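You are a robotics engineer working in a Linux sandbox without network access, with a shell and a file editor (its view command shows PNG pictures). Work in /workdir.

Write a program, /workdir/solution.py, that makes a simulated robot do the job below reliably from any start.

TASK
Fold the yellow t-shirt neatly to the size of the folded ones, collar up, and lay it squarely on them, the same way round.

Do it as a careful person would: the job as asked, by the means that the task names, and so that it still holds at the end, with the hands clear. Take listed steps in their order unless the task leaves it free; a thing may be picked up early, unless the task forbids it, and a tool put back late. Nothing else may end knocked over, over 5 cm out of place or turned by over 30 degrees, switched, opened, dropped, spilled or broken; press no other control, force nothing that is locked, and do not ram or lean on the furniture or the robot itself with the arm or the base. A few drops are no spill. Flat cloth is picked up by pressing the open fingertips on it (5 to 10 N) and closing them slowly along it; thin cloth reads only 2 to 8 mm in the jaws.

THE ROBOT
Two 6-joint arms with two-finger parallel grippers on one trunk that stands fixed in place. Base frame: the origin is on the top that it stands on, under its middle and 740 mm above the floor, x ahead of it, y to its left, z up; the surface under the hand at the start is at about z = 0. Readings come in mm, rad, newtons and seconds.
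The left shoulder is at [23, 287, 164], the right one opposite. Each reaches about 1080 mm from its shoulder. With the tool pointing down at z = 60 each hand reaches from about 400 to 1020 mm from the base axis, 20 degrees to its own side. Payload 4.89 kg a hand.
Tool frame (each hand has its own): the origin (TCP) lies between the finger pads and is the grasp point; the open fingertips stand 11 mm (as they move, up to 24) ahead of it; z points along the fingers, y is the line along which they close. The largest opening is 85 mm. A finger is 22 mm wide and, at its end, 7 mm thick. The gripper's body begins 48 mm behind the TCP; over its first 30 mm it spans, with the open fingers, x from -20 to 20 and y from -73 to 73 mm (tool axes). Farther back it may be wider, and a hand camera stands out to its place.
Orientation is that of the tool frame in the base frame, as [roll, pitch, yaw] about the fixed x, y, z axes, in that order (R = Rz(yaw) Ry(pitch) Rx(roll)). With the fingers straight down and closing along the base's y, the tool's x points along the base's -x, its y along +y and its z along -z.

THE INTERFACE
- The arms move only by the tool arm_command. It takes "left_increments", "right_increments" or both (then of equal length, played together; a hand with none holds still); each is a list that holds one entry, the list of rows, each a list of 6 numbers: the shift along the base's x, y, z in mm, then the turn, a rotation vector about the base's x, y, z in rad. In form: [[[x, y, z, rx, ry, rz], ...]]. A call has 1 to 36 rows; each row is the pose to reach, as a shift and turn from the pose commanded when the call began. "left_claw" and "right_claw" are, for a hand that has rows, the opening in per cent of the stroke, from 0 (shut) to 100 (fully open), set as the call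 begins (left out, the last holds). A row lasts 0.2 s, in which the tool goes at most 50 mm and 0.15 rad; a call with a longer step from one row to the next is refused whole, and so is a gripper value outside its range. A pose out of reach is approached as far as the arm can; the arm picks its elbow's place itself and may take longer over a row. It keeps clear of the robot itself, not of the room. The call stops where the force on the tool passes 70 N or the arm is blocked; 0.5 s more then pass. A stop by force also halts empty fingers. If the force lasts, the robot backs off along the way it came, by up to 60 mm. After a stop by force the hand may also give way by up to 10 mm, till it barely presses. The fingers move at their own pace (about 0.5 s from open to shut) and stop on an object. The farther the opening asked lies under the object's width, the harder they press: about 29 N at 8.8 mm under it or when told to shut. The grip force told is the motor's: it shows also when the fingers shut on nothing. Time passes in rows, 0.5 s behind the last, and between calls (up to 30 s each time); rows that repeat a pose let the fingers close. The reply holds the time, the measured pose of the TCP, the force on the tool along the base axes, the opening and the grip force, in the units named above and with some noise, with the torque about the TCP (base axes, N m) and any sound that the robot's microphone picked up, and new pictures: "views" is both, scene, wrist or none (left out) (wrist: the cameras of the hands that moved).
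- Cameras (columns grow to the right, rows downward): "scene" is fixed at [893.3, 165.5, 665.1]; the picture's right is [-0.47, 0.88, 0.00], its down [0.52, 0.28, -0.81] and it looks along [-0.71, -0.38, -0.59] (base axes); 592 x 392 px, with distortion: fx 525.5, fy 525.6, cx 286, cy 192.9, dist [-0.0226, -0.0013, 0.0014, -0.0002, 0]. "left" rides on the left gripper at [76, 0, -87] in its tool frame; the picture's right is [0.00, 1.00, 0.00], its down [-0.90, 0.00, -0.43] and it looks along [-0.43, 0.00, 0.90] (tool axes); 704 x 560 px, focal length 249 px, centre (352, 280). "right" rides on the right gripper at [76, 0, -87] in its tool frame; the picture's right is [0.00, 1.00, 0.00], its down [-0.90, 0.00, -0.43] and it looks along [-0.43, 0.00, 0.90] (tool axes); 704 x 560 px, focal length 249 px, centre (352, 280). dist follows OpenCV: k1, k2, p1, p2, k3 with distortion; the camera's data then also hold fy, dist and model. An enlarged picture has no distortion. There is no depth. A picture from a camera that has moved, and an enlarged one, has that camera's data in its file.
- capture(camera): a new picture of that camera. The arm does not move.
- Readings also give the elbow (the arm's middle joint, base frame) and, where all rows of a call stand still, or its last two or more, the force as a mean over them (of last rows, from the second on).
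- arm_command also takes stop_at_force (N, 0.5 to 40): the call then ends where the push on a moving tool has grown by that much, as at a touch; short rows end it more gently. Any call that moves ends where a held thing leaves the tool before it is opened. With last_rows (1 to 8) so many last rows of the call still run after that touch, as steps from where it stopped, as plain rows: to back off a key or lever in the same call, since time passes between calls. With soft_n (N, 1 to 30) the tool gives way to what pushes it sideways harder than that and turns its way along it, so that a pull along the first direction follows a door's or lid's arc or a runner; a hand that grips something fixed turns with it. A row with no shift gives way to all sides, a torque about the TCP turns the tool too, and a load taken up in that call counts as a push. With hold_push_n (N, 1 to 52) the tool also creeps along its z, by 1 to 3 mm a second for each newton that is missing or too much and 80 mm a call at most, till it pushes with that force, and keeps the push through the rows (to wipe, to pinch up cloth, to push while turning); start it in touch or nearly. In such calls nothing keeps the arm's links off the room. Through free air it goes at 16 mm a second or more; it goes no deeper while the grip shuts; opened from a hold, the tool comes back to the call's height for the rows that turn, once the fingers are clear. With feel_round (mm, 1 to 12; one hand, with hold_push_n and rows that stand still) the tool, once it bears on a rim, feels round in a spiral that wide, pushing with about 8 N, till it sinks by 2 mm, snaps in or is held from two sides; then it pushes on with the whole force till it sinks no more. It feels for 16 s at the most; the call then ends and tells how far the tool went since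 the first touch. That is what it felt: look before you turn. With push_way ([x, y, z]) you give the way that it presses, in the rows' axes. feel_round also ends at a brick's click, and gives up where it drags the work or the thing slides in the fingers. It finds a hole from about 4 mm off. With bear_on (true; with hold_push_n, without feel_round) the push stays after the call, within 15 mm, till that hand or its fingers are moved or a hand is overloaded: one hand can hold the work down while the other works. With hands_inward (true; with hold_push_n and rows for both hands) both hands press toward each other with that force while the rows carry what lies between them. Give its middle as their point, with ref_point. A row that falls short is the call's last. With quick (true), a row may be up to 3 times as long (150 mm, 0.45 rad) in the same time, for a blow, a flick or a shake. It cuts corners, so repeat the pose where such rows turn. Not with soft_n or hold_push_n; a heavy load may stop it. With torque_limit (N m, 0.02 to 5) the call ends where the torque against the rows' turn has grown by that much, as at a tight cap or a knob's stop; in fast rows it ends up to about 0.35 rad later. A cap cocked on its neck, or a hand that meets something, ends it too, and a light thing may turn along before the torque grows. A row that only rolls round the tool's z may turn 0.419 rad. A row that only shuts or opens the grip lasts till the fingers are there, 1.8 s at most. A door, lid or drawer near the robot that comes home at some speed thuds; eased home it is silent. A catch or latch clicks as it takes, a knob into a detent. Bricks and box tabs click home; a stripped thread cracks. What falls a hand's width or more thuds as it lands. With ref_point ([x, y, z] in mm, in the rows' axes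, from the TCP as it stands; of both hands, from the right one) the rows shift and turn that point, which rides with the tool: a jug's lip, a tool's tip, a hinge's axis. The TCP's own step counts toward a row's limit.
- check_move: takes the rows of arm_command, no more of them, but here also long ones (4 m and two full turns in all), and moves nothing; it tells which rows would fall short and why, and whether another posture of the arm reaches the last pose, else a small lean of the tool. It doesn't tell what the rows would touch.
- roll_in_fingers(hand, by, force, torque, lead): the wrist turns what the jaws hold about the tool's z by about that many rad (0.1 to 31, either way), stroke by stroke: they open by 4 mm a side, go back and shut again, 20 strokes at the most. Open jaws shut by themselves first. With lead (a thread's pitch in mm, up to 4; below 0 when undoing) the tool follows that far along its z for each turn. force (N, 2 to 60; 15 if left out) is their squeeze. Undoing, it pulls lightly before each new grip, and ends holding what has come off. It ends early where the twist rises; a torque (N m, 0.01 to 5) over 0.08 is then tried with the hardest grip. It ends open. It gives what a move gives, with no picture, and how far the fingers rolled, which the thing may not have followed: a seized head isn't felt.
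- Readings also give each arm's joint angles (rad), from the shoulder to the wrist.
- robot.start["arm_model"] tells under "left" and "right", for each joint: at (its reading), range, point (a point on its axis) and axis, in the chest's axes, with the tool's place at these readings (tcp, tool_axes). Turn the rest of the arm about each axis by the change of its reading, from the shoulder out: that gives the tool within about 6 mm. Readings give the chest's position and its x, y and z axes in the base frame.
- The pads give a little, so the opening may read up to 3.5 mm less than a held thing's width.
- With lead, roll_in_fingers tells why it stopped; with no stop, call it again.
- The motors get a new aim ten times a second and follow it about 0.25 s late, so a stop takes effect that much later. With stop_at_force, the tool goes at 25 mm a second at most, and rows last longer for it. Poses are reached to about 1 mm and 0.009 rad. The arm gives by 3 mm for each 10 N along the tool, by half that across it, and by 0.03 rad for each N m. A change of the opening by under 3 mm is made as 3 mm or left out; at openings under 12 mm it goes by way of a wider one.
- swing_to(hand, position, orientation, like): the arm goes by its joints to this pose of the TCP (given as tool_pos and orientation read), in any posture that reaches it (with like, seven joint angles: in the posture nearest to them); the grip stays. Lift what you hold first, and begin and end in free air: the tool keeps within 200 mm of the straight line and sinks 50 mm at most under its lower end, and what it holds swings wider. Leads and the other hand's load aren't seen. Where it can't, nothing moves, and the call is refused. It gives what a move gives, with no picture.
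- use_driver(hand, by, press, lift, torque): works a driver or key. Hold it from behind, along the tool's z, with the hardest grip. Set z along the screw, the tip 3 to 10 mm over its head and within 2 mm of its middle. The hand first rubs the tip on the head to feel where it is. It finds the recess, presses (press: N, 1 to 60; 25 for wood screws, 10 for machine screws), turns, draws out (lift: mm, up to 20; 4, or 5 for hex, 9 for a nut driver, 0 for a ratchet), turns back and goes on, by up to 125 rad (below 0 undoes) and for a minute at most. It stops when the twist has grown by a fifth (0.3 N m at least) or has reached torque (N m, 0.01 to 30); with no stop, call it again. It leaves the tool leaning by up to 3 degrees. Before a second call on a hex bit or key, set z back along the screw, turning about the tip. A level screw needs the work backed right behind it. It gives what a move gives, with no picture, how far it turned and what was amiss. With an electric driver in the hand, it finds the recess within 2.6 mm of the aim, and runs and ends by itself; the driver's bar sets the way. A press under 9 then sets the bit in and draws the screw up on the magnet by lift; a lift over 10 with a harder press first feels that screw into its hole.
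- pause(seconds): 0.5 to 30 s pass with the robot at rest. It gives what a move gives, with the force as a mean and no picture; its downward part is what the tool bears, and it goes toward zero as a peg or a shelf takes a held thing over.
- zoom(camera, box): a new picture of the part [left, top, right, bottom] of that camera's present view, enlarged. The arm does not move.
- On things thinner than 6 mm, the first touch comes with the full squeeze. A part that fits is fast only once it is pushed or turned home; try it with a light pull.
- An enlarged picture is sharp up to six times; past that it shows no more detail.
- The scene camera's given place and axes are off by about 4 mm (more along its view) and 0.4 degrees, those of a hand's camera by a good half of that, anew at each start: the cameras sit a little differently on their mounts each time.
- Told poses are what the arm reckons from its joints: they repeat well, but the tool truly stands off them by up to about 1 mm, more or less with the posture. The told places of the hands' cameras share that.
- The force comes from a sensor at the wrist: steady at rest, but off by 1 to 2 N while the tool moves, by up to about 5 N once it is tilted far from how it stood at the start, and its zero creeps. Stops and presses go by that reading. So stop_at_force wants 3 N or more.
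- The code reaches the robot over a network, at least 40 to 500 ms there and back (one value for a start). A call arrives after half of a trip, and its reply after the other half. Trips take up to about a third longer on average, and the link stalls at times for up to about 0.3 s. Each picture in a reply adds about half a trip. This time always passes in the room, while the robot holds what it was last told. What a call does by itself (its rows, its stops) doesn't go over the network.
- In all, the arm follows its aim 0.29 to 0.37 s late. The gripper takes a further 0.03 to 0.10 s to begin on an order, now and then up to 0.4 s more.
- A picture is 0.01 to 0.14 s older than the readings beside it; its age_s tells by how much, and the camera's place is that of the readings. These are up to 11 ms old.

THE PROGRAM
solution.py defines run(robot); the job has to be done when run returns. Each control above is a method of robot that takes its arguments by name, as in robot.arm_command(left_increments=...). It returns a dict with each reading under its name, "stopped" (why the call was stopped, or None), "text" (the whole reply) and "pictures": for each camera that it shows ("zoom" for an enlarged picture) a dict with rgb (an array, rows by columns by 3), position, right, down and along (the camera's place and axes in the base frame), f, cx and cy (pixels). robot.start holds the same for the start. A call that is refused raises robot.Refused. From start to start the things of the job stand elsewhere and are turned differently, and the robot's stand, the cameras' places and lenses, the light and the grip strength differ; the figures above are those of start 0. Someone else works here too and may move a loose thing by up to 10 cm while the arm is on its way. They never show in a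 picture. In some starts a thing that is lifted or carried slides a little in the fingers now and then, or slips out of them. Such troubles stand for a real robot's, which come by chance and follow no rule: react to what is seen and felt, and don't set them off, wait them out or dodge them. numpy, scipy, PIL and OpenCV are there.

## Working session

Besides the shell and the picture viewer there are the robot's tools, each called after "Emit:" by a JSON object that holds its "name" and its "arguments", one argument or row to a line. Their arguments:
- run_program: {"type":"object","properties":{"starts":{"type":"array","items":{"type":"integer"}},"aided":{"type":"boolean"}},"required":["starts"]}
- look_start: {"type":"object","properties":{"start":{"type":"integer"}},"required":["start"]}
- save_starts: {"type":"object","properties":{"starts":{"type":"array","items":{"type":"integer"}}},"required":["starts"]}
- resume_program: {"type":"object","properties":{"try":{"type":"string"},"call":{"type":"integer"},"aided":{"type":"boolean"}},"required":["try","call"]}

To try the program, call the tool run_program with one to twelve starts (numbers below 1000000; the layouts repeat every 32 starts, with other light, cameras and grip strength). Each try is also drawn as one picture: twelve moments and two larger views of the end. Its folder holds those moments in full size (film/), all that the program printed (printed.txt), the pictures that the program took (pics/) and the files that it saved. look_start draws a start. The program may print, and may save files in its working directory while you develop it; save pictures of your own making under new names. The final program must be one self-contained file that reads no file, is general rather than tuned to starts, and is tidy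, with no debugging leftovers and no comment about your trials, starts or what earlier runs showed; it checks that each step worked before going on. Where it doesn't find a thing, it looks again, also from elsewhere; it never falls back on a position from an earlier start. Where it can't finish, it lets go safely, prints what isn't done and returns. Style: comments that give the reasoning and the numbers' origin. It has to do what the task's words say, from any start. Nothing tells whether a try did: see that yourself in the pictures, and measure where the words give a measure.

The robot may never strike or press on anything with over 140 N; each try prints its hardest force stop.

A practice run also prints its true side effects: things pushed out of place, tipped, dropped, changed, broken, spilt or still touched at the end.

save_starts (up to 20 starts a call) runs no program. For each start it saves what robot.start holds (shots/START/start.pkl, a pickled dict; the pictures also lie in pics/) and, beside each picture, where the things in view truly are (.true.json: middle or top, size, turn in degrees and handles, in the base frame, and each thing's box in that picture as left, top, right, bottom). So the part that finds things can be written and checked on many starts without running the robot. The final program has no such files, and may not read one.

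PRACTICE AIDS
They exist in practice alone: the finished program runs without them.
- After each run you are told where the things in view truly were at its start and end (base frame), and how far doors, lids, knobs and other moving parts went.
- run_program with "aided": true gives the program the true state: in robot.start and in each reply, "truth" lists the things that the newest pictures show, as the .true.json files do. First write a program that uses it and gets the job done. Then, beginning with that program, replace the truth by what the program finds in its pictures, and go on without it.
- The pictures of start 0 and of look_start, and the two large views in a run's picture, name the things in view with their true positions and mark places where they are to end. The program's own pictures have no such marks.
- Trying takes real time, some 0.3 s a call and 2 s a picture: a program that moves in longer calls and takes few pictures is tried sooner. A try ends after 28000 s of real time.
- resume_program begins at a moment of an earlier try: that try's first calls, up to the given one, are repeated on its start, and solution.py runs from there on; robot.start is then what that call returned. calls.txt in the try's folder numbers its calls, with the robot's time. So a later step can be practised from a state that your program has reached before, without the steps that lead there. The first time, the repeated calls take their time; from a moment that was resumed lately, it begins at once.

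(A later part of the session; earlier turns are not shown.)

```bash
cd /workdir; cat src/p4_job.py
```

```text
# ---------------------------------------------------------------- handling the cloth

AWKWARD = 1.15  # the most that Planner.awkwardness may be for a move to be worth planning
TURNS = np.radians(np.arange(0, 360, 15))
HEAPED = 80000.0  # a shirt that covers fewer mm2 than this, of 133 000, shows no usable outline
CLEAN_NECK = 2.8  # mm by which the outline of a collar that lies out may differ from the pattern
LENGTH = 425.0  # from the neck points to the hem, once the shirt has hung from its shoulders


def lean_to(way, degrees):
    """The lean that tips the gripper's body toward a way, so that the fingers trail."""
    return np.radians(degrees) * across(unit(way))


class Grip:
    """A place to pinch, the heading along which the fingers close, and the cloth's top there."""

    def __init__(self, xy, closing, top=6.0, floor=0.0, tilt=(0.0, 0.0), twist=0.0):
        self.xy, self.top, self.floor, self.tilt = np.asarray(xy), top, floor, tilt
        self.yaw, self.twist = closing + twist - np.pi / 2, twist

    def approach(self):
        return [Pose(at(self.xy, self.floor + self.top + 70), self.yaw, wish=self.tilt),
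                Pose(at(self.xy, self.floor + self.top + 10), self.yaw, "level", self.tilt),
                Pose(at(self.xy, self.floor + 3), self.yaw, "level", self.tilt)]


class Station:
    """A place for two hands that hold cloth between them: at v in a frame, either side of its axis."""

    def __init__(self, frame, v, z, span, wish=(0.0, 0.0), toe=0.0):
        self.frame, self.v, self.z, self.span, self.wish, self.toe = frame, v, z, span, wish, toe

    def bearing(self, side):
        """The heading from the right hand to the left one, if that is on this side of the frame."""
        return wrap(heading(side * self.frame.side) - np.pi / 2)

    def poses(self, side, yaws):
        """yaws: those of the hands when the line between them runs along y."""
        return {hand: Pose(at(self.frame.place((sign * self.span / 2, self.v)), self.z),
                           yaws[hand] + self.bearing(side) + sign * self.toe, wish=self.wish)
                for hand, sign in zip(HANDS, (side, -side))}


def frame_of(grips):
    """The frame midway between two grips, the first of which is on its positive side."""
    return Frame((grips[0].xy + grips[1].xy) / 2, heading(grips[0].xy - grips[1].xy) - np.pi / 2)


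def carrying(grips, stations, first=0):
    """The ways that take two grips through stations, for each way of sharing them between the hands."""
    for side in (1, -1):
        held = dict(zip(HANDS, grips[::side]))
        bearing = Station(frame_of(grips), 0, 0, 0).bearing(side)
        yaws = {hand: grip.yaw - grip.twist - bearing for hand, grip in held.items()}
        poses = [station.poses(side, yaws) for station in stations]
        ways = {hand: held[hand].approach()[first:] + [pair[hand] for pair in poses] for hand in HANDS}
        if not crossed(ways):
            yield ways


def sharing(tracks):
    """Each way of giving one or two tracks to the hands."""
    options = (dict(zip(hands, tracks)) for hands in itertools.permutations(HANDS, len(tracks)))
    return [ways for ways in options if not crossed(ways)]


def folding(grip, target, height, lean):
    """The track that turns a flap over. Its arch is lower than a half circle, so that the flap
    stays slack and does not lift the cloth under it."""
    way = target - grip.xy
    return grip.approach() + [
        Pose(at(grip.xy + way * (1 - np.cos(turn)) / 2,
                3 + (height - 3) * turn / np.pi + 0.38 * np.linalg.norm(way) * np.sin(turn)),
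             grip.yaw, wish=lean_to(way, lean * turn / np.pi))
        for turn in np.radians([30, 60, 90, 120, 150, 180])]


def laying(frame, v, span, hang, drag):
    """Stations that lay a hanging cloth out with its held edge at v. Going down at 45 degrees pays
    it out as fast as it lands. The drag that pulls out the last wrinkles is over at a height of
    75 mm, before a part that droops ahead of the hands reaches the table and could be run over."""
    places = [(hang + drag + 20, hang + 35), (hang / 2 + drag, hang / 2 + 20), (20, 75), (0, 10)]
    return [Station(frame, v + ahead, z, span) for ahead, z in places]


class Job:
    def __init__(self, robot):
        self.room = Room(robot.start)
        self.hands = Hands(robot, self.room.walls)
        self.planner = self.hands.planner
        self.eyes = Eyes(self.hands, self.room)
        self.spot = None  # where the shirt is thought to be
        self.goals = []  # (guessed cost, frame) of the places where it may be folded
        self.fold_costs = {}
        self.two_handed = True  # whether both hands can reach the pile

    def find_pile(self):
        """Its widest outline is halfway up the top shirt."""
        pile = self.room.pile
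        self.room.pile = Pile(self.eyes.look(pile and pile.centre, teal, PILE_TOP - 10))

    def find_shirt(self, height=4):
        shape = self.eyes.look(self.spot, yellow, height)
        self.spot = (shape.outline.min(0) + shape.outline.max(0)) / 2
        return shape

    # ---- single moves

    def follow(self, ways, **options):
        """A move that has to run to its end, with the cloth still in every hand that had it."""
        holding = [hand for hand in ways if self.hands.holds(hand)]
        stopped = self.hands.move(ways, **options)
        if stopped or not all(map(self.hands.holds, holding)):
            raise Trouble(f"a move went wrong: {stopped or 'the cloth slipped out'}")

    def carry_on(self, ways, **options):
        """A move that goes on if the cloth slips out of a hand: what the other one holds is best
        laid down as planned, and the next picture shows what is left to do."""
        while True:
            holding = sum(map(self.hands.holds, ways))
            stopped = self.hands.move(ways, **options)
            if not stopped:
                return
            self.hands.stay(ways, 2)
            if sum(map(self.hands.holds, ways)) == holding:
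                raise Trouble(f"a move went wrong: {stopped}")
            hand, way = next(iter(ways.items()))
            passed = np.argmin([np.linalg.norm(pose.tip - self.hands.pose(hand).tip) for pose in way])
            ways = {hand: way[min(passed + 1, len(way) - 1):] for hand, way in ways.items()}

    def pinch(self, plan, opening, thick=False):
        """Press the open fingertips on the cloth and shut them. Returns whether all hands hold it."""
        hands = list(plan.ways)
        self.hands.travel({hand: plan.ways[hand][1] if hand in hands else parked(hand) for hand in HANDS})
        self.follow(plan.part(1, 1), opening=opening)
        self.hands.move(plan.part(2, 2), step=6, **({"stop_at_force": 5} if thick else {}))
        if thick:
            self.hands.stay(hands, 3, hold_push_n=8)
        self.hands.stay(hands, opening=0, hold_push_n=7)
        if all(map(self.hands.holds, hands)):
            return True
        self.hands.stay(hands, opening=opening)
        return False

    def let_go(self, hands, opening=26, sweep=None):
        """Open, and brush the ridge that the pinch made over in the direction of sweep."""
        self.hands.stay(hands, opening=opening)
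        if sweep is not None:
            poses = {hand: self.hands.pose(hand) for hand in hands}
            ways = {hand: [Pose(p.tip + at(30 * unit(sweep), 6), p.yaw, wish=p.lean)]
                    for hand, p in poses.items()}
            from_pile = min(self.room.pile.distance(way[0].tip[:2]) for way in ways.values())
            if from_pile > opening and self.hands.plan(ways).gap >= LEAST_GAP:
                self.hands.move(ways, step=15)

    def stretch(self, span):
        """Draw the hands apart until the cloth is taut, at most to span. Returns their distance."""
        left, right = (self.hands.pose(hand) for hand in HANDS)
        middle, half = (left.tip + right.tip) / 2, span / 2 * unit(left.tip - right.tip)
        self.hands.move({"left": [Pose(middle + half, left.yaw, wish=left.lean)],
                         "right": [Pose(middle - half, right.yaw, wish=right.lean)]},
                        step=6, stop_at_force=3)
        return np.linalg.norm(self.hands.pose("left").tip - self.hands.pose("right").tip)

    def put_down(self):
        """After a mishap: trail whatever is still held down onto free table and let it go."""
        holding = [hand for hand in HANDS if self.hands.holds(hand)]
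        try:
            if holding:
                poses = {hand: self.hands.pose(hand) for hand in holding}
                self.spot = self.goals[0][1].place((0, 200))
                shift = self.spot - np.mean([pose.tip[:2] for pose in poses.values()], 0)
                for hand in set(HANDS) - set(holding):
                    self.hands.move({hand: [parked(hand)]}, opening=40)
                self.hands.move({hand: [Pose(at(p.tip[:2] + shift / 2, max(p.tip[2], 150)), p.yaw),
                                        Pose(at(p.tip[:2] + shift, 60), p.yaw)]
                                 for hand, p in poses.items()})
        except Trouble:
            pass
        self.hands.stay(HANDS, opening=40)

    # ---- spreading the shirt out

    def folds_in(self, frame):
        """The options for each of the three folds, with the shirt lying face down in this frame."""
        sides = [[self.side_track(frame, side, uv) for uv in ((side * 190, 130), (side * 140, LENGTH - 18))]
                 for side in (1, -1)]
        return [self.halving_tracks(frame, [(60, LENGTH - 12), (-60, LENGTH - 12)])] + sides

    def carry_from(self, frame):
        """The plan for taking a package to the pile, were the shirt folded in this frame."""
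        return self.carrying_plan(Frame(frame.place((0, TUNE["fold"])), frame.angle), TUNE["fold"], 135 * self.two_handed)

    def fold_cost(self, frame):
        """How hard it is for the arms to finish the job from there; infinite if they cannot."""
        if frame not in self.fold_costs:
            costs = []
            for tracks in self.folds_in(frame) + [None]:
                plan = self.planner.best_plan(sharing(tracks)) if tracks else self.carry_from(frame)
                costs.append(plan.cost if plan else np.inf)
                if not plan:
                    break
            self.fold_costs[frame] = (max(costs) + np.mean(costs)) / 2
        return self.fold_costs[frame]

    def choose_goals(self):
        """Places for the folds, each with a guess at its cost."""
        goals = []
        for frame in self.room.places(np.clip(PATTERN * (1, LENGTH / 405), (-215, 0), (215, LENGTH)), TURNS, overlap=15):
            guess = 0
            for tracks in self.folds_in(frame):
                if guess < AWKWARD:
                    guess = max(guess, self.planner.awkwardness(sharing([t[2::6] for t in tracks]), AWKWARD))
            if guess < AWKWARD:
                goals.append((guess, frame))
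        if not goals:
            raise Trouble("there is no room to fold the shirt")
        goals.sort(key=lambda goal: goal[0])
        # Two hands can turn what they carry by little more than a quarter turn.
        facing = self.room.pile.frame.angle + np.pi
        turned = [goal for goal in goals if abs(wrap(goal[1].angle - facing)) < np.radians(115)]
        self.two_handed = TUNE["two"] and any(self.carry_from(frame) for _, frame in turned[:8])
        self.goals = turned if self.two_handed else goals

    def lay_out(self, grips, choices, v, span, hang, drag, for_folding=False):
        """Lift the shirt by two grips, stretch it and lay it out in the cheapest frame within reach.
        choices: (cost, frame) pairs. Returns the frame, or None if none is within reach."""
        start, width = frame_of(grips), np.linalg.norm(grips[0].xy - grips[1].xy)

        def trial(cost, frame):
            stations = laying(frame, v, span, hang, drag)
            sheet = frame.place([(u, stations[0].v) for u in range(-150, 151, 30)])
            near_post = 0.01 * max(30 - self.room.from_posts(sheet).min(), 0)
            yield cost + near_post, None
            guess = self.planner.awkwardness(carrying(grips, [stations[0], stations[-1]], first=2), AWKWARD)
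            yield cost + near_post + guess if guess < AWKWARD else np.inf, None
            # Full plans come out dearer than guesses, by some 0.3 each.
            if for_folding:
                cost = self.fold_cost(frame) - 0.3
                yield cost + near_post + guess, None
            stations[:0] = [Station(start, 0, max(grip.floor for grip in grips) + 130, width),
                            Station(frame, stations[0].v, stations[0].z, width)]
            plan = self.planner.best_plan(carrying(grips, stations), together=[4])
            if plan:
                yield cost + near_post + plan.cost - 0.3, (plan, frame)

        plan, frame = cheapest([trial(*choice) for choice in choices]) or (None, None)
        if plan:
            note("lay", cost=plan.cost, fold=self.fold_costs.get(frame), angle=np.degrees(frame.angle), at=frame.origin)
        if plan and self.pinch(plan, 30, thick=any(grip.floor for grip in grips)):
            self.carry_on(plan.part(3, 4))
            slack = span - (self.stretch(span + 8) - 8)
            ways = plan.part(6)
            for left, right in zip(ways["left"], ways["right"]):
                inward = slack / 2 * unit(right.tip - left.tip)
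                left.tip, right.tip = left.tip + inward, right.tip - inward
            self.carry_on(ways, step=40)
            self.let_go(HANDS)
            self.spot = frame.place((0, v + hang / 2))
            if for_folding:
                self.fold_costs[frame] += 0.5
        return frame

    def lay_by_ends(self, shape):
        """Tips that lie far apart and low are mostly corners of the shirt rather than folds, and
        hanging from them it falls open. It is laid out along the table, away from the pile."""
        tips = shape.tips()
        heights = self.eyes.heights(shape) if shape.area < HEAPED else np.zeros(len(shape.points))
        high = [heights[np.linalg.norm(shape.points - tip, axis=1) < 65].mean() for tip in tips]
        pairs = sorted(itertools.combinations(range(len(tips)), 2), key=lambda pair: (
            6 * (high[pair[0]] + high[pair[1]]) - np.linalg.norm(tips[pair[0]] - tips[pair[1]])))
        note("tips", tips=tips, high=np.array(high), pair=pairs[0])
        towards_pile = np.pi / 2 * np.sign(self.room.pile.centre[1])
        outline = np.array([[-205, 0], [205, 0], [205, 80], [110, 320], [-110, 320], [-205, 80]])
        choices = [(0.6 * abs(wrap(frame.angle - towards_pile)), frame)
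                   for frame in self.room.places(outline, TURNS, overlap=10)]
        for pair in pairs[:4]:
            ends = tips[list(pair)]
            # The bulk of the shirt is to trail, so that the side that was up stays up.
            if across(ends[0] - ends[1]) @ (shape.centre - ends[0]) > 0:
                ends = ends[::-1]
            spots = [end + 15 * unit(shape.centre - end) for end in ends]
            # The fingers close along the line between the ends, unless something is in the way.
            options = []
            for twists in itertools.product(np.radians([0, -35, 35, -70, 70]), repeat=2):
                grips = [Grip(xy, heading(ends[0] - ends[1]), 30, PILE_TOP * (self.room.pile.distance(xy) < 5), twist=twist)
                         for xy, twist in zip(spots, twists)]
                cost = self.planner.awkwardness(sharing([grip.approach()[2:] for grip in grips]), AWKWARD)
                if cost < AWKWARD:
                    options.append((cost + TUNE['twist'] * np.abs(twists).sum(), grips, twists))
            span = max(420, np.linalg.norm(ends[0] - ends[1]) + 10)
            for cost, grips, twists in sorted(options, key=lambda option: option[0])[:4]:
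                note("ends", cost=cost, twists=np.degrees(twists))
                if self.lay_out(grips, choices, 0, span, 345, 10):
                    return
        raise Trouble("the shirt lies out of the arms' reach")

    def lay_by_shoulders(self, shape, frame, turn_over):
        """Hanging from its shoulders the shirt straightens out. It goes to a place for folding, or
        else is turned toward one as far as the arms can. Returns its new frame, or None."""
        SHOULDER = TUNE['shoulder']
        grips, v = [], np.interp(SHOULDER, *HALF_PATTERN[:7].T)
        # The face that leads on the way down ends underneath, so swapped hands turn the shirt over.
        for side in (-1, 1) if turn_over else (1, -1):
            spot, inward = shape.nearest(frame.place((side * SHOULDER, v)))
            grips.append(Grip(spot + 13 * inward, heading(across(inward))))
        move = v, 2 * SHOULDER + 10, LENGTH - v - 25, 30
        laid = self.lay_out(grips, self.goals, *move, for_folding=True)
        if laid:
            return laid
        now, wanted = frame_of(grips).angle, self.goals[0][1].angle
        angles = [a for a in TURNS if turn_over or abs(wrap(a - wanted)) < abs(wrap(now - wanted))]
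        outline = np.clip(PATTERN, (-180, 0), (180, 330))
        return self.lay_out(grips, [(abs(wrap(place.angle - wanted)), place)
                                    for place in self.room.places(outline, angles, overlap=10)], *move)

    def lay_by_hem(self, shape, frame):
        """Hanging upside down, the shirt unrolls a collar or shoulder that was tucked under it."""
        local, grips = frame.local(shape.outline), []
        for side in (-1, 1):
            corner = local[(local @ (side, 1)).argmax()]
            if np.linalg.norm(corner - (side * 150, LENGTH - 20)) > 90:
                return None
            grips.append(Grip(frame.place(corner - (side * 17, 14)), frame.angle + np.pi / 2))
        choices = [(cost, Frame(goal.place((0, LENGTH)), goal.angle + np.pi)) for cost, goal in self.goals]
        return self.lay_out(grips, choices, 14, 290, LENGTH - 30, 30)

    def spread(self):
        """Work on the shirt until it lies flat and face down. Returns its silhouette and frame."""
        laid = None  # the frame, if it has just been laid from its shoulders
        for _ in range(TUNE["spreads"]):
            shape = self.find_shirt()
            fit = fit_shirt(shape)
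            frame, misfit = on_neck(shape, fit.frame)
            note("spread", score=fit.score, area=shape.area, misfit=misfit, print=shape.print_area, at=frame.origin, angle=np.degrees(frame.angle))
            face_up, neck_out = shape.print_area > 100, misfit < CLEAN_NECK
            if shape.area > HEAPED:
                if neck_out and not face_up and lies_flat(shape, frame):
                    if self.fold_cost(on_axis(shape, frame)) < np.inf:
                        return shape, frame
                if laid and not neck_out and self.lay_by_hem(shape, laid):
                    laid = None
                    continue
                if neck_out or (misfit < 7 and not laid and not face_up):
                    laid = self.lay_by_shoulders(shape, frame if neck_out else fit.frame, face_up)
                    if laid:
                        continue
            self.lay_by_ends(shape)
            laid = None
        raise Trouble("the shirt does not come to lie flat")

    # ---- folding

    def side_track(self, frame, side, uv, height=15):
        """The pinch gathers cloth and the bend uses some, which brings the fold 7 mm farther in."""
        mirror = side * (2 * np.interp(uv[1], (127, 407), TUNE['widths'][side < 0::2]) + 14) - uv[0]
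        return folding(Grip(frame.place(uv), frame.angle + np.pi / 2, 8),
                       frame.place((mirror, uv[1])), height, TUNE["side_lean"])

    def side_plan(self, frame, side, spots, height):
        """Both spots at once if the arms can; else with a sleeve taken nearer its seam, or singly."""
        tight = [(min(u, 165), v) for u, v in spots]
        for chosen in (spots, tight, spots[:1], tight[:1]):
            if len(chosen) == 1 or np.linalg.norm(np.subtract(*chosen)) > 120:
                plan = self.planner.best_plan(sharing([self.side_track(frame, side, (side * u, v), height)
                                                       for u, v in chosen]))
                if plan:
                    return plan
        return None

    def fold_sides(self, shape, frame):
        """Fold each side over onto the back, by its sleeve and its hem corner, until nothing of
        it sticks out. Returns the silhouette and frame of the strip."""
        frame, half = on_axis(shape, frame), self.room.pile.width / 2
        for side, height in ((1, 15), (-1, 22)):
            for attempt in range(4):
                local, spots = frame.local(shape.outline) * (side, 1), []
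                upper, lower = local[local[:, 1] < 250], local[local[:, 1] >= 250]
                if upper[:, 0].max() > half + 24:
                    spots.append(upper[upper[:, 0] > upper[:, 0].max() - 2].mean(0) + (-17, 3))
                if lower[:, 0].max() > half + 24:
                    out = lower[lower[:, 0] > half + 18]
                    v = out[(out @ (1, 1)).argmax(), 1] - 18
                    spots.append(((side * shape.ends(frame, v=v)).max() - 12, v))
                note("side", side=side, spots=np.array(spots))
                if not spots:
                    break
                plan = self.side_plan(frame, side, spots, height)
                if attempt == 3 or not plan:
                    raise Trouble("a side cannot be folded in")
                if self.pinch(plan, 26):
                    self.carry_on(plan.part(3), step=32)
                    self.let_go(list(plan.ways), sweep=-side * frame.side)
                shape = self.find_shirt(8)
                moved, misfit = on_neck(shape, frame)
                note("neck", misfit=misfit, shift=frame.local(moved.origin))
                # The neck is found to about 4 mm; more than that, and the fold has dragged the shirt.
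                if misfit < CLEAN_NECK and np.linalg.norm(moved.origin - frame.origin) > 7:
                    hem = frame.place((0, LENGTH))
                    frame = Frame(moved.origin, heading(hem - moved.origin))
        return shape, frame

    # ---- onto the pile

    def halving_tracks(self, frame, spots):
        return [folding(Grip(frame.place((u, v)), frame.angle, 20), frame.place((u, 2 * TUNE["fold"] + 30 - v)), 24, 35)
                for u, v in spots]

    def halve(self, shape, frame):
        """Fold the hem over to the shoulders. The fingers take the flaps with it. Returns the frame."""
        for _ in range(3):
            frame = centred(shape, frame)
            length = np.mean([shape.ends(frame, u=u)[1] for u in (-50, 0, 50)])
            note("strip", length=length, widths=np.array([shape.ends(frame, v=v) for v in (60, 150, 250, 380)]))
            spots = [(u, shape.ends(frame, u=u)[1] - 12) for u in shape.ends(frame, v=length - 28)[::-1] + (-20, 20)]
            plan = self.planner.best_plan(sharing(self.halving_tracks(frame, spots)))
            if not plan:
                break
            if self.pinch(plan, 30, thick=True):
                self.follow(plan.part(3), step=32)
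                self.let_go(HANDS, sweep=-frame.down)
                self.spot = frame.place((0, 110))
                return frame
            shape = self.find_shirt(8)
        raise Trouble("the hem cannot be taken")

    def carrying_plan(self, edge, length, span):
        """The plan that lifts the package by its folded edge, where the frame `edge` begins, and
        lays it on the pile, collar first. With a span of 0 one hand does that."""
        pile, (inset, _, tilt) = self.room.pile, TUNE["pack"]
        back = Frame(pile.frame.origin, pile.frame.angle + np.pi)
        start, hang = Frame(edge.place((0, -inset)), edge.angle), length - 12
        # The grippers lean the way they go, unless that is toward the robot.
        wish, high = lean_to(pile.frame.down, TUNE["end_lean"] * (pile.frame.down[0] > 0)), PILE_TOP + hang + 40
        grips = [Grip(start.place((side * span / 2, 0)), edge.angle, 35, tilt=lean_to(edge.down, tilt))
                 for side in (1, -1)]
        for touch in (12, 22):
            end = (pile.length + length) / 2 - 26 + (touch - 12) / 2
            stations = [Station(start, -40, 130, span), Station(start, -100, high, span),
                        Station(back, -touch - 60, high, span), Station(back, -touch, high - 20, span),
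                        Station(back, -touch, high - 40, span),
                        Station(back, -touch - hang / 2, PILE_TOP + hang / 2 + 20, span, wish / 2),
                        Station(back, -end, PILE_TOP + 22, span, wish),
                        Station(back, -end - TUNE["sweep"], PILE_TOP + 40, span, wish),
                        Station(back, -end - TUNE["sweep"], PILE_TOP + 100, span, wish / 2)]
            if span:
                options = carrying(grips, stations)
            else:
                options = [{"left" if pile.centre[1] > 0 else "right": grips[0].approach() + [
                    Pose(at(s.frame.place((0, s.v)), s.z), grips[0].yaw + wrap(s.frame.angle - edge.angle), wish=s.wish)
                    for s in stations]}]
            plan = self.planner.best_plan(options, together=[5])
            if plan:
                return plan
        return None

    def stack(self, frame):
        """Carry the package to the pile."""
        for _ in range(3):
            shape = self.find_shirt(15).hull()
            ends = [shape.ends(frame, u=u)[1] for u in (55, -55)]
            sides, length = shape.ends(frame, v=min(ends) - 30), np.mean(ends) - shape.ends(frame, u=0)[0]
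            note("package", ends=np.array(ends), length=length, u=np.array([shape.ends(frame, v=v) for v in (60, 120, min(ends) - 30)]))
            edge = Frame(frame.place((sides.mean(), np.mean(ends) - 2)), frame.angle - np.arctan2(ends[0] - ends[1], 110) / 2)
            spans = [np.ptp(sides) - TUNE["margin"] + change for change in (0, 8, -10, -20)] * self.two_handed + [0]
            plan = next(filter(None, (self.carrying_plan(edge, length, span) for span in spans)), None)
            if not plan:
                break
            if self.pinch(plan, TUNE["pack"][1], thick=True):
                # The package swings with a period of about four rows; landing askew, it would stay so.
                self.follow(plan.part(3, 6), step=TUNE["pace"], ramp=4)
                self.hands.stay(plan.ways, TUNE["rest"], views="scene")
                self.follow(plan.part(7, 9), step=TUNE["landing"], ramp=4)
                self.spot = self.room.pile.centre
                self.hands.stay(plan.ways, opening=36)
                self.follow(plan.part(10), step=20)
                return
        raise Trouble("the folded shirt cannot be taken")

    def neat(self):
        pile = self.room.pile
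        shape = self.find_shirt(PILE_TOP + 14)
        hull = shape.hull()
        local = pile.frame.local(shape.outline)
        off = np.r_[local.min(0) - (-pile.width / 2, 0), local.max(0) - (pile.width / 2, pile.length)]
        note("result", off=off, u=np.array([hull.ends(pile.frame, v=v) for v in (50, 110, 190)]), fill=100 * hull.area / np.prod(np.ptp(local, axis=0)), print=shape.print_area)
        return np.abs(off).max() < 20


def centred(shape, frame):
    """The frame moved and turned so that it runs down the middle of a strip from its neck points."""
    top, bottom = (np.mean([shape.ends(frame, v=v + step) for step in (-10, 0, 10)]) for v in (65, 365))
    frame = Frame(frame.place((top - (bottom - top) * 65 / 300, 0)), frame.angle + np.arctan2(bottom - top, 300))
    return Frame(frame.place((0, np.mean([shape.ends(frame, u=u)[0] for u in (-51, 0, 51)]) - 6)), frame.angle)


def on_axis(shape, frame):
    """The frame turned so that it runs from the neck to the middle of the hem."""
    hem = np.mean([shape.ends(frame, v=v) for v in (320, 340, 360)])
    return Frame(frame.origin, frame.angle + np.arctan2(hem, 340))


def lies_flat(shape, frame):
    """Flat, the shirt covers 133 000 mm2, with both shoulders and both hem corners in place."""
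    if shape.area < 124000 or shape.ends(frame, u=0)[1] < LENGTH - 22:
        return False
    frame = on_axis(shape, frame)
    spots = [(side * u, v) for side in (1, -1) for u, v in ((155, 120), (120, 385))]
    return sample(shape.depth, frame.place(spots)).min() > 0


def run(robot):
    job = Job(robot)
    job.find_pile()
    note("room", table=job.room.table, pile=job.room.pile.centre, angle=np.degrees(job.room.pile.frame.angle), size=np.array([job.room.pile.width, job.room.pile.length]))
    job.choose_goals()
    note("goals", two=job.two_handed, n=len(job.goals), best=np.array([[c * 100, np.degrees(f.angle), *f.place((0, 207))] for c, f in job.goals[:3]]))
    try:
        frame = job.halve(*job.fold_sides(*job.spread()))
        job.find_pile()
        job.stack(frame)
        job.neat()
    except Trouble as why:
        print("not done:", why)
        note("trouble", why=why)
        job.put_down()
        job.find_shirt()
```

```bash
cd /workdir; cat dev/build.py dev/dev2.py dev/tune.py dev/fake.py dev/all.sh dev/shift.py dev/res.py dev/stage.py dev/layouts.py; python3 dev/layouts.py
```

```text
import sys,glob,pickle,os,numpy as np
parts=sorted(glob.glob('src/p*.py'))
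dev='final' not in sys.argv
if dev: parts+=['dev/dev2.py','dev/tune.py']
src=''.join(open(p).read() for p in parts)
if dev:
    tp={int(os.path.basename(d)):np.round(pickle.load(open(d+'/start.pkl','rb'))['pictures']['scene']['position'],1).tolist() for d in glob.glob('shots/*')}
    src+=f'\nSCENES={tp}\n'
open('solution.py','w').write(src); compile(src,'solution.py','exec'); print('built',len(src.splitlines()),'lines')
# ---- development only
import time,json,sys
LOG=open('log.txt','a')
def log(*a):
    print(*a,file=LOG,flush=True)
def note(tag,**k):
    f=lambda v: np.round(v).astype(int).tolist() if isinstance(v,np.ndarray) else round(float(v),1) if isinstance(v,(float,np.floating)) else v
    log('@',tag,' '.join(f'{a}={f(b)}' for a,b in k.items()),f'cpu={time.process_time()-CPU0:.0f}')
CPU0=time.process_time()
class Spy:
    def __init__(s,robot):
        s._r=robot; s.start=robot.start; s.Refused=robot.Refused; s.n=0; s.t0=time.time()
    def __getattr__(s,name):
        f=getattr(s._r,name)
        def call(**a):
            t=time.time(); r=f(**a); s.n+=1
            hs=[h for h in HANDS if h+'_increments' in a]
            n=len(a[hs[0]+'_increments'][0]) if hs else 0
            ex={k.replace('left_',''):(round(v) if isinstance(v,float) else v) for k,v in a.items() if 'increments' not in k and k not in('box','right_claw')}
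            log(f"  #{s.n} {name[:4]} {n}r {ex} real {time.time()-t:.0f}/{time.time()-s.t0:.0f} t {r.get('time_s')}",*[f"| {h[0]} {np.round(r[h+'_tool_pos']).astype(int).tolist()} F{np.round(r[h+'_force']).astype(int).tolist()} o{r[h+'_opening']}" for h in hs],(r.get('stopped') or '')[:130])
            if r.get('pictures') and r.get('truth'): log('   TRUTH',s.n,json.dumps([t for t in r['truth'] if 'blue' not in t['name']]))
            return r
        return call
_bp=Planner.best_plan
def _best_plan(self,options,together=()):
    p=_bp(self,options,together)
    if {sys._getframe(i).f_code.co_name for i in (1,2)}&{'carry_from','trial','fold_cost','<module>','ev'}: pass
    elif p: note('plan',gap=p.gap,cost=p.cost,yaw=np.degrees([[w[p.given[3]].yaw,w[-1].yaw] for w in p.ways.values()]),end=np.array([w[-1].tip for w in p.ways.values()]),lean=np.degrees([w[-1].lean for w in p.ways.values()]))
    else: note('noplan')
    return p
Planner.best_plan=_best_plan
_mv=Hands.move
def _move(self,ways,*a,**k):
    try: return _mv(self,ways,*a,**k)
    except Trouble:
        f=lambda p:(np.round(p.tip).astype(int).tolist(),round(np.degrees(p.yaw)),None if p.lean is None or isinstance(p.lean,str) else np.degrees(p.lean).round().astype(int).tolist())
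        log('@ noroom',round(self.plan(ways).gap),{h:f(self.pose(h)) for h in HANDS},'->',{h:[f(p) for p in w[-2:]] for h,w in ways.items()}); raise
Hands.move=_move
_run=run
def run(robot):
    import traceback
    p=robot.start['pictures'].get('scene')
    k=None
    if p is not None:
        k=min(SCENES,key=lambda k:np.linalg.norm(np.subtract(SCENES[k],p['position'])))
        if np.linalg.norm(np.subtract(SCENES[k],p['position']))<1: TUNE.update(VARS.get(k,{}))
    log('variant',k,TUNE)
    try: _run(Spy(robot))
    except Exception as e:
        log(traceback.format_exc()); print('EXC',repr(e)[:100])
TUNE=dict(spreads=5,twist=1.0,side_lean=15,shoulder=150,end_lean=35,widths=(90,85,81,85),fold=215,pack=(12,50,0),margin=30,two=True,sweep=14,pace=30,rest=8,landing=26)
VARS={}
# kinematic stand-in with a cartoon cloth: checks reach, call forms and program flow
import sys,os,time; sys.path.insert(0,'/workdir/dev')
import numpy as np,cv2
from scipy.spatial.transform import Rotation as R
import layouts as LY
from util import project,load
EXTRA={12:(np.array([229,-243.]),np.radians(-10)),4:(np.array([283,356.]),np.radians(162))}
def rot(a): return np.array([[np.cos(a),-np.sin(a)],[np.sin(a),np.cos(a)]])
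HEAP=np.load('/workdir/tmp/heap.npy')
OP1=np.array([[-215,-12],[215,-12],[225,60],[150,130],[95,215],[140,235],[125,335],[20,310],[-60,268],[-75,272],[-85,252],[-105,228],[-128,212],[-150,208],[-152,192],[-205,120],[-228,30]],float)
class Fake:
    class Refused(Exception): pass
    def __init__(s,k,g):
        s.k=k; s.g=g; s.start=LY.start(k); s.r=dict(s.start); s.r['pictures']={}; s.room=LY.room(k); s.mingap=99
        t=LY.things(k)['yellow t-shirt']; C=np.array(t['corners'])[:,:2]; oc=np.array(t['own_corners'])[:,:2]
        i,j=max(((i,j) for i in range(4) for j in range(4)),key=lambda ij:np.linalg.norm(C[ij[0]]-C[ij[1]]))
        A,B=sorted([C[i],C[j]],key=lambda p:np.linalg.norm(oc[2:]-p,axis=1).min()); s.A=A; s.B=B; s.ab=None
        g['relief']=lambda pics,mask: 40.-30*(np.linalg.norm(g['GRID'][mask]-B,axis=1)<70)
        s.poly=g['Frame'](A,g['heading'](B-A)).place(HEAP); s.state='heap'; s.z=4; s.print=None
        pc,pa=LY.pile(k) or EXTRA[k%32]; s.T=g['Frame'](pc-109*g['direction'](pa+np.pi),pa+np.pi); s.held=None
    def tip(s,h):
        return np.array(s.r[h+'_tool_pos'])+24*R.from_euler('xyz',s.r[h+'_orientation']).as_matrix()[:,2]
    def arm_command(s,**a):
        r=dict(s.r); g=s.g; F=g['Frame']; hs=[h for h in('left','right') if h+'_increments' in a]
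        assert len({len(a[h+'_increments'][0]) for h in hs})==1
        for h in hs:
            rows=np.array(a[h+'_increments'][0]); assert 1<=len(rows)<=36
            assert np.linalg.norm(np.diff(np.r_[[[0]*6],rows][:,:3],axis=0),axis=1).max()<=50
            Q=R.from_rotvec(np.r_[[[0]*3],rows[:,3:]]); assert (Q[1:]*Q[:-1].inv()).magnitude().max()<=.15
            j=list(r[h+'_joint angles']); m=1 if h=='right' else -1; yaw=m*(j[0]-j[-1])
            for A in (Q*R.from_euler('xyz',r[h+'_orientation'])).as_matrix():
                pv=np.cross([0,0,-1],A[:,2]); y=R.from_rotvec(-g['unit'](pv)*np.arctan2(np.linalg.norm(pv),-A[2,2])).apply(A[:,1]); yaw+=g['wrap'](g['heading'](y)-np.pi/2-yaw)
            j[-1]=j[0]-m*yaw; r[h+'_joint angles']=j
            r[h+'_tool_pos']=(r[h+'_tool_pos']+rows[-1,:3]).tolist(); r[h+'_orientation']=(Q[-1]*R.from_euler('xyz',r[h+'_orientation'])).as_euler('xyz').tolist()
            if h+'_claw' in a: r[h+'_opening']=max(a[h+'_claw']*.85,2.3)
        r['time_s']=round(r['time_s']+.2*len(rows)+.8,1); r['stopped']=None; s.r=r
        c=a.get(hs[0]+'_claw')
        if c==0: s.held={h:s.tip(h)[:2] for h in hs}
        elif c and s.held: s.drop({h:s.tip(h)[:2] for h in s.held}); s.held=None
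        return r
    def drop(s,now):
        g=s.g; F=g['Frame']; a=np.array(list(s.held.values())); b=np.array(list(now.values())); P=g['PATTERN']*(1,425/405)
        if 250>s.T.local(b.mean(0))[1]>-20 and abs(s.T.local(b.mean(0))[0])<30 and s.state in('folding',):
            s.strip=s.poly; s.poly=s.T.place([[-92,10],[92,10],[92,220],[-92,220]]); s.z=56; s.state='pile'; return
        if s.state=='pile':
            if s.T.local(b.mean(0))[1]>-20 and abs(s.T.local(b.mean(0))[0])<30: return
            s.poly=s.strip; s.z=8; s.state='folding'; return
        if s.state=='heap':
            s.ab=max(np.linalg.norm(a-P_,axis=1).min() for P_ in (s.A,s.B))<45
            i=np.linalg.norm(a-s.A,axis=1).argmin(); d=g['heading'](b[1-i]-b[i])
            s.poly=b.mean(0)+OP1[:,:1]*g['direction'](d)+OP1[:,1:]*g['direction'](d-np.pi/2); s.state='op1'
            s.F=F(b.mean(0)-127*g['direction'](d)+244*g['direction'](d-np.pi/2),d+np.radians(42))
            Q=s.F.place(P); n=g['direction'](d-np.pi/2); t=(Q-b.mean(0))@n; s.poly=Q-np.minimum(t+12,0)[:,None]*n
            Q=s.F.place(g['spaced'](P,4)[0]); t=(Q-b.mean(0))@n; s.poly=Q-np.minimum(t+12,0)[:,None]*n
        elif s.state=='op1' or abs(s.F.local(a.mean(0))[0])<30 and s.state=='flat':
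            i=s.F.local(a)[:,0].argmax(); ang=g['heading'](b[i]-b[1-i])-np.pi/2
            s.F=F(b.mean(0)-54*g['direction'](ang),ang); s.poly=s.F.place(np.clip(g['spaced'](P,4)[0],(-220,-9),(220,999))); s.state='flat'
        else:
            L=s.F.local(s.poly); p,q=s.F.local(a.mean(0)),s.F.local(b.mean(0)); m=(p+q)/2; s.state='folding'
            if abs(p[0]-q[0])>abs(p[1]-q[1]): L[:,0]=np.minimum(L[:,0],m[0]-7) if p[0]>q[0] else np.maximum(L[:,0],m[0]+7)
            elif p[1]>q[1]: L[:,1]=np.minimum(L[:,1],m[1]-8)
            else: L[:,1]=np.maximum(L[:,1],m[1]+8)
            s.poly=s.F.place(L)
    def pic(s,h,box=None):
        ax=R.from_euler('xyz',s.r[h+'_orientation']).as_matrix()
        c=dict(position=s.r[h+'_tool_pos']+ax@[76,0,-87],right=ax@[0,1,0],down=ax@[-.9024,0,-.4309],along=ax@[-.4309,0,.9024],f=249.,cx=352.,cy=280.); W,H=704,560
        if box:
            z=704/(box[2]-box[0]); c.update(f=249*z,cx=(352-box[0])*z,cy=(280-box[1])*z); H=int((box[3]-box[1])*z)
        im=np.full((H,W,3),(90,85,80),np.uint8)
        def fill(P,z,col):
            P=np.concatenate([np.linspace(a,b,30) for a,b in zip(P,np.roll(P,-1,0))]) if len(P)==4 else P
            uv=project(c,np.c_[P,np.full(len(P),z)]); uv=uv[np.isfinite(uv).all(1)]
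            cv2.fillPoly(im,[np.round(np.clip(uv,-2e4,2e4)*16).astype(np.int32)],col,cv2.LINE_AA,4)
        t=np.clip(s.room['table'],(-150,-1200),(2000,1200))
        for e,col in((8,(40,30,20)),(0,(170,168,155))): fill(np.array([[t[0,0],t[0,1]-e],[t[1,0]+e,t[0,1]-e],[t[1,0]+e,t[1,1]+e],[t[0,0],t[1,1]+e]]),0,col)
        fill(s.T.place([[-89,22],[-51,0],[-30,12],[30,12],[51,0],[89,22],[89,216],[-89,216]]),32,(10,100,110)); fill(s.poly,s.z,(180,150,25))
        c['rgb']=im; return c
    def pause(s,seconds): return s.r
    def zoom(s,camera,box): return dict(pictures={'zoom':s.pic(camera,box)})
    def capture(s,camera): return dict(pictures={camera:s.pic(camera)})
if __name__=='__main__':
    src=open('/workdir/solution.py').read(); tune={}
    args=[a for a in sys.argv[1:] if '=' not in a]
    for a in sys.argv[1:]:
        if '=' in a: tune.update(eval('dict('+a+')'))
    for k in args:
        d=f'/workdir/tmp/f{k}'; os.makedirs(d,exist_ok=True); os.chdir(d)
        if os.path.exists('log.txt'): os.remove('log.txt')
        g={}; exec(compile(src,'solution.py','exec'),g); g.get('TUNE',{}).update(tune); t=time.time(); f=Fake(int(k),g); import io,contextlib
        with contextlib.redirect_stdout(io.StringIO()): g['run'](f)
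        L=open('log.txt').read().splitlines() if os.path.exists('log.txt') else []
        print(k,'AB' if f.ab else '--',f'{time.time()-t:.0f}s sim {f.r["time_s"]:.0f}',[l.split('angle=')[1].split('.')[0] for l in L if l.startswith('@ spread')][1:],'cost',' '.join(l.split('cost=')[1].split()[0] if 'cost=' in l else 'X' for l in L if l.startswith(('@ lay','@ plan','@ noplan'))),[l[:60] for l in L[-9:] if l.startswith(('@ result','@ trouble'))] or L[-1:],flush=True)
cd /workdir; export OMP_NUM_THREADS=1 OPENBLAS_NUM_THREADS=1
(python3 dev/fake.py $(seq 0 2 31) "$@" > tmp/all0.txt 2>&1 & python3 dev/fake.py $(seq 1 2 31) "$@" > tmp/all1.txt 2>&1; wait); cat tmp/all0.txt tmp/all1.txt | sort -n | cut -c1-190
import sys,os,time; sys.path.insert(0,'/workdir/dev')
import numpy as np, fake
src=open('/workdir/solution.py').read(); os.chdir('/workdir/tmp')
for k in sys.argv[1:]:
    g={}; exec(compile(src,'solution.py','exec'),g); Frame=g['Frame']; g['TUNE']['two']=False
    j=g['Job'](fake.Fake(int(k),g)); j.find_pile(); j.choose_goals(); pile=j.room.pile; F=pile.frame; c0=pile.centre; j.two_handed=True
    goals=[f for c,f in j.goals if abs(g['wrap'](f.angle-F.angle-np.pi))<np.radians(115)][:2]; row=[]
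    for d in (0,30,60,90,120):
        pile.frame=Frame(F.place((0,d)),F.angle); pile.centre=c0+d*F.down; r=[]
        for f in goals:
            p=j.carrying_plan(Frame(f.place((0,215)),f.angle),215,145); r.append(f'{p.cost:.1f}' if p else 'X')
        row.append(f'{d}:'+'/'.join(r))
        if 'X' not in r and max(map(float,r))<0.9: break
    print(k,np.round(c0),[round(np.degrees(f.angle)) for f in goals],*row,flush=True)
import sys,re; sys.path.insert(0,'dev')
from util import *
exec(open('src/p0_head.py').read()+open('src/p2_see.py').read())
ims=[];lab=[]
keys=sys.argv[1:]
if len(keys)==2 and ':' not in keys[0]: keys=[keys[0]+':'+k for k in keys[1].split(',')]
for key in keys:
    run,k=key.split(':')[:2]; d=f'runs/{run}_start{k}'; l=[l for l in open(d+'/log.txt') if l.startswith('@ room')]
    pc=np.array(eval(l[0].split('pile=')[1].split(' angle')[0]),float); a=np.radians(float(l[0].split('angle=')[1].split()[0])); F=Frame(pc,a)
    L=open(d+'/log.txt').read().splitlines(); r=[i for i,l in enumerate(L) if l.startswith('@ result')]
    n=sum(' zoom ' in l for l in L[:r[int(key.split(':')[2]) if key.count(':')>1 else 0]]) if r else 0
    rgb,seen=top_view(load(sorted(glob.glob(d+'/pics/*zoom.png'))[n-1]),56); m=largest(yellow(rgb)&seen); sh=Shape(m,rgb)
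    L=F.local(sh.outline)
    U,V=np.meshgrid(np.arange(-165,165,1.4),np.arange(-160,170,1.4)); P=F.place(np.stack([U,V],-1))
    im=np.stack([sample(rgb[...,c],P) for c in range(3)],-1); im=np.clip(im*220/np.percentile(im,97),0,255).astype(np.uint8)
    cv2.rectangle(im,(round((165-94)/1.4),round((160-114)/1.4)),(round((165+94)/1.4),round((160+114)/1.4)),(255,0,255),1); ims.append(im); lab.append(key)
sheet(ims,6,'tmp/a.png',labels=lab)
# stage.py RUN starts tag[,tag] : the picture before each log line '@ tag', turned so that the collar is up if a frame is known
import sys,re; sys.path.insert(0,'dev')
from util import *
exec(open('src/p0_head.py').read()+open('src/p2_see.py').read())
run=sys.argv[1]; o=dict(w=230,half=170,z=12,cols=6); o.update({a.split('=')[0]:int(a.split('=')[1]) for a in sys.argv[4:]}); ims=[];lab=[]
for k in sys.argv[2].split(','):
    d=f'runs/{run}_start{k}'; L=open(d+'/log.txt').read().splitlines(); ps=sorted(glob.glob(d+'/pics/*zoom.png'))
    for tag in sys.argv[3].split(','):
        tag,_,which=tag.partition(':'); r=[i for i,l in enumerate(L) if l.startswith('@ '+tag)]
        for i in (r if which=='*' else [r[int(which or -1)]] if r else []):
            n=sum(' zoom ' in l for l in L[:i]); sp=[l for l in L[:i+1] if l.startswith('@ spread')]
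            a=np.radians(float(sp[-1].split('angle=')[1].split()[0])); c=load(ps[n-1]); rgb,seen=top_view(c,o['z']); m=largest(yellow(rgb)&seen)
            P=Frame((0,0),a).local(GRID[m]); F=Frame(Frame((0,0),a).place((P.min(0)+P.max(0))/2),a); h=o['half']
            U,V=np.meshgrid(np.linspace(-h,h,o['w'])*o.get('ar',100)/100,np.linspace(-h,h,o['w'])); U=cv2.resize(U,(o['w']*o.get('ar',100)//100,o['w'])); V=cv2.resize(V,U.shape[::-1]); uv=project(c,np.insert(F.place(np.stack([U,V],-1)),2,o['z'],-1)).astype(np.float32)
            im=cv2.remap(np.asarray(c['rgb']),uv[...,0],uv[...,1],cv2.INTER_AREA); ims.append(np.clip(im*(195/np.percentile(rgb[m][:,0],90)),0,255).astype(np.uint8)); lab.append(f'{k} {tag}')
sheet(ims,o['cols'],'tmp/a.png',labels=lab)
import json,pickle,numpy as np
EDGE={k:560 for k in range(32)}; EDGE.update({k:510 for k in (1,3,4,5,8,11,16,17,23,24,25,28,31)}); EDGE.update({14:460,20:460})
SIDE={}
for w,ks in ((525,(0,7,8,9,13,15,19,21,24,26,28,29)),(575,(1,4,11,17,25,31)),(625,(2,10,14,18,22,27)),(675,(3,)),(725,(20,30)),(775,(5,16)),(876,(23,))):
    for k in ks: SIDE[k]=w
def things(k):
    th={}
    for c in ('scene','left','right'):
        for t in json.load(open(f'/workdir/shots/{k}/pics/000_{c}.true.json'))['things']: th[t['name']]=t
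    return th
def start(k): return pickle.load(open(f'/workdir/shots/{k}/start.pkl','rb'))
def room(k):
    k%=32
    if k in (6,12): return dict(walls=np.array([[-2000,-520],[730,2000.]]),table=np.array([[-65,-520],[730,2000.]]))
    return dict(walls=np.array([[EDGE[k]-795,-2000],[2000.,SIDE[k]]]),table=np.array([[EDGE[k]-795,-2000],[EDGE[k],SIDE[k]]],float))
if __name__=='__main__':
    for k in range(32):
        th=things(k); t=th.get('folded teal t-shirt'); y=th['yellow t-shirt']
        print(k,EDGE[k],SIDE.get(k),t and {a:b for a,b in t.items() if a in('centre','middle','yaw','turn','yaw_deg')},y['centre'][:2])
    print(t)
def pile(k):
    k%=32
    for j in (k,k+32,k+64,k+96):
        try: t=things(j).get('folded teal t-shirt')
        except FileNotFoundError: continue
        if t: return np.array(t['centre'][:2]),np.radians(t['yaw']+90)
0 560 525 {'centre': [279.0, 293.0, 31.0], 'yaw': 122.0} [361.0, -59.0]
1 510 575 {'centre': [338.0, 373.0, 31.0], 'yaw': 104.0} [243.0, 7.0]
2 560 625 {'centre': [298.0, 342.0, 31.0], 'yaw': 60.0} [324.0, 113.0]
3 510 675 {'centre': [274.0, 549.0, 31.0], 'yaw': 87.0} [270.0, 99.0]
4 510 575 None [236.0, -14.0]
5 510 775 {'centre': [285.0, 553.0, 31.0], 'yaw': 99.0} [253.0, 236.0]
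6 560 None {'centre': [256.0, -247.0, 31.0], 'yaw': -121.0} [217.0, 48.0]
7 560 525 {'centre': [412.0, 228.0, 31.0], 'yaw': 98.0} [360.0, -27.0]
8 510 525 {'centre': [287.0, 251.0, 31.0], 'yaw': 85.0} [299.0, -2.0]
9 560 525 None [309.0, -103.0]
10 560 625 {'centre': [323.0, 428.0, 31.0], 'yaw': 61.0} [306.0, 118.0]
11 510 575 None [215.0, 62.0]
12 560 None None [203.0, 63.0]
13 560 525 {'centre': [372.0, 292.0, 31.0], 'yaw': 96.0} [302.0, -30.0]
14 460 625 {'centre': [307.0, 479.0, 31.0], 'yaw': 101.0} [189.0, 26.0]
15 560 525 {'centre': [300.0, 351.0, 31.0], 'yaw': 101.0} [370.0, -73.0]
16 510 775 {'centre': [313.0, 523.0, 31.0], 'yaw': 61.0} [277.0, 262.0]
17 510 575 {'centre': [281.0, 324.0, 31.0], 'yaw': 102.0} [350.0, -7.0]
18 560 625 {'centre': [321.0, 408.0, 31.0], 'yaw': 108.0} [296.0, 27.0]
19 560 525 {'centre': [371.0, 338.0, 31.0], 'yaw': 80.0} [310.0, -84.0]
20 460 725 {'centre': [244.0, 601.0, 31.0], 'yaw': 94.0} [195.0, 136.0]
21 560 525 {'centre': [317.0, 385.0, 31.0], 'yaw': 95.0} [284.0, 16.0]
22 560 625 {'centre': [313.0, 344.0, 31.0], 'yaw': 94.0} [299.0, 90.0]
23 510 876 {'centre': [238.0, 646.0, 31.0], 'yaw': 61.0} [283.0, 368.0]
24 510 525 {'centre': [365.0, 287.0, 31.0], 'yaw': 92.0} [211.0, -81.0]
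25 510 575 {'centre': [336.0, 285.0, 31.0], 'yaw': 71.0} [328.0, 47.0]
26 560 525 {'centre': [282.0, 238.0, 31.0], 'yaw': 67.0} [318.0, -45.0]
27 560 625 {'centre': [284.0, 334.0, 31.0], 'yaw': 74.0} [263.0, 100.0]
28 510 525 {'centre': [352.0, 281.0, 31.0], 'yaw': 95.0} [242.0, 11.0]
29 560 525 {'centre': [306.0, 251.0, 31.0], 'yaw': 101.0} [301.0, 23.0]
30 560 725 {'centre': [354.0, 528.0, 31.0], 'yaw': 66.0} [298.0, 194.0]
31 510 575 {'centre': [289.0, 305.0, 31.0], 'yaw': 117.0} [240.0, 70.0]
{'name': 'folded teal t-shirt', 'centre': [289.0, 305.0, 31.0], 'size': [189.0, 229.0, 21.0], 'yaw': 117.0, 'tilt': 0, 'foot_top_z': [21.0, 42.0]}
```

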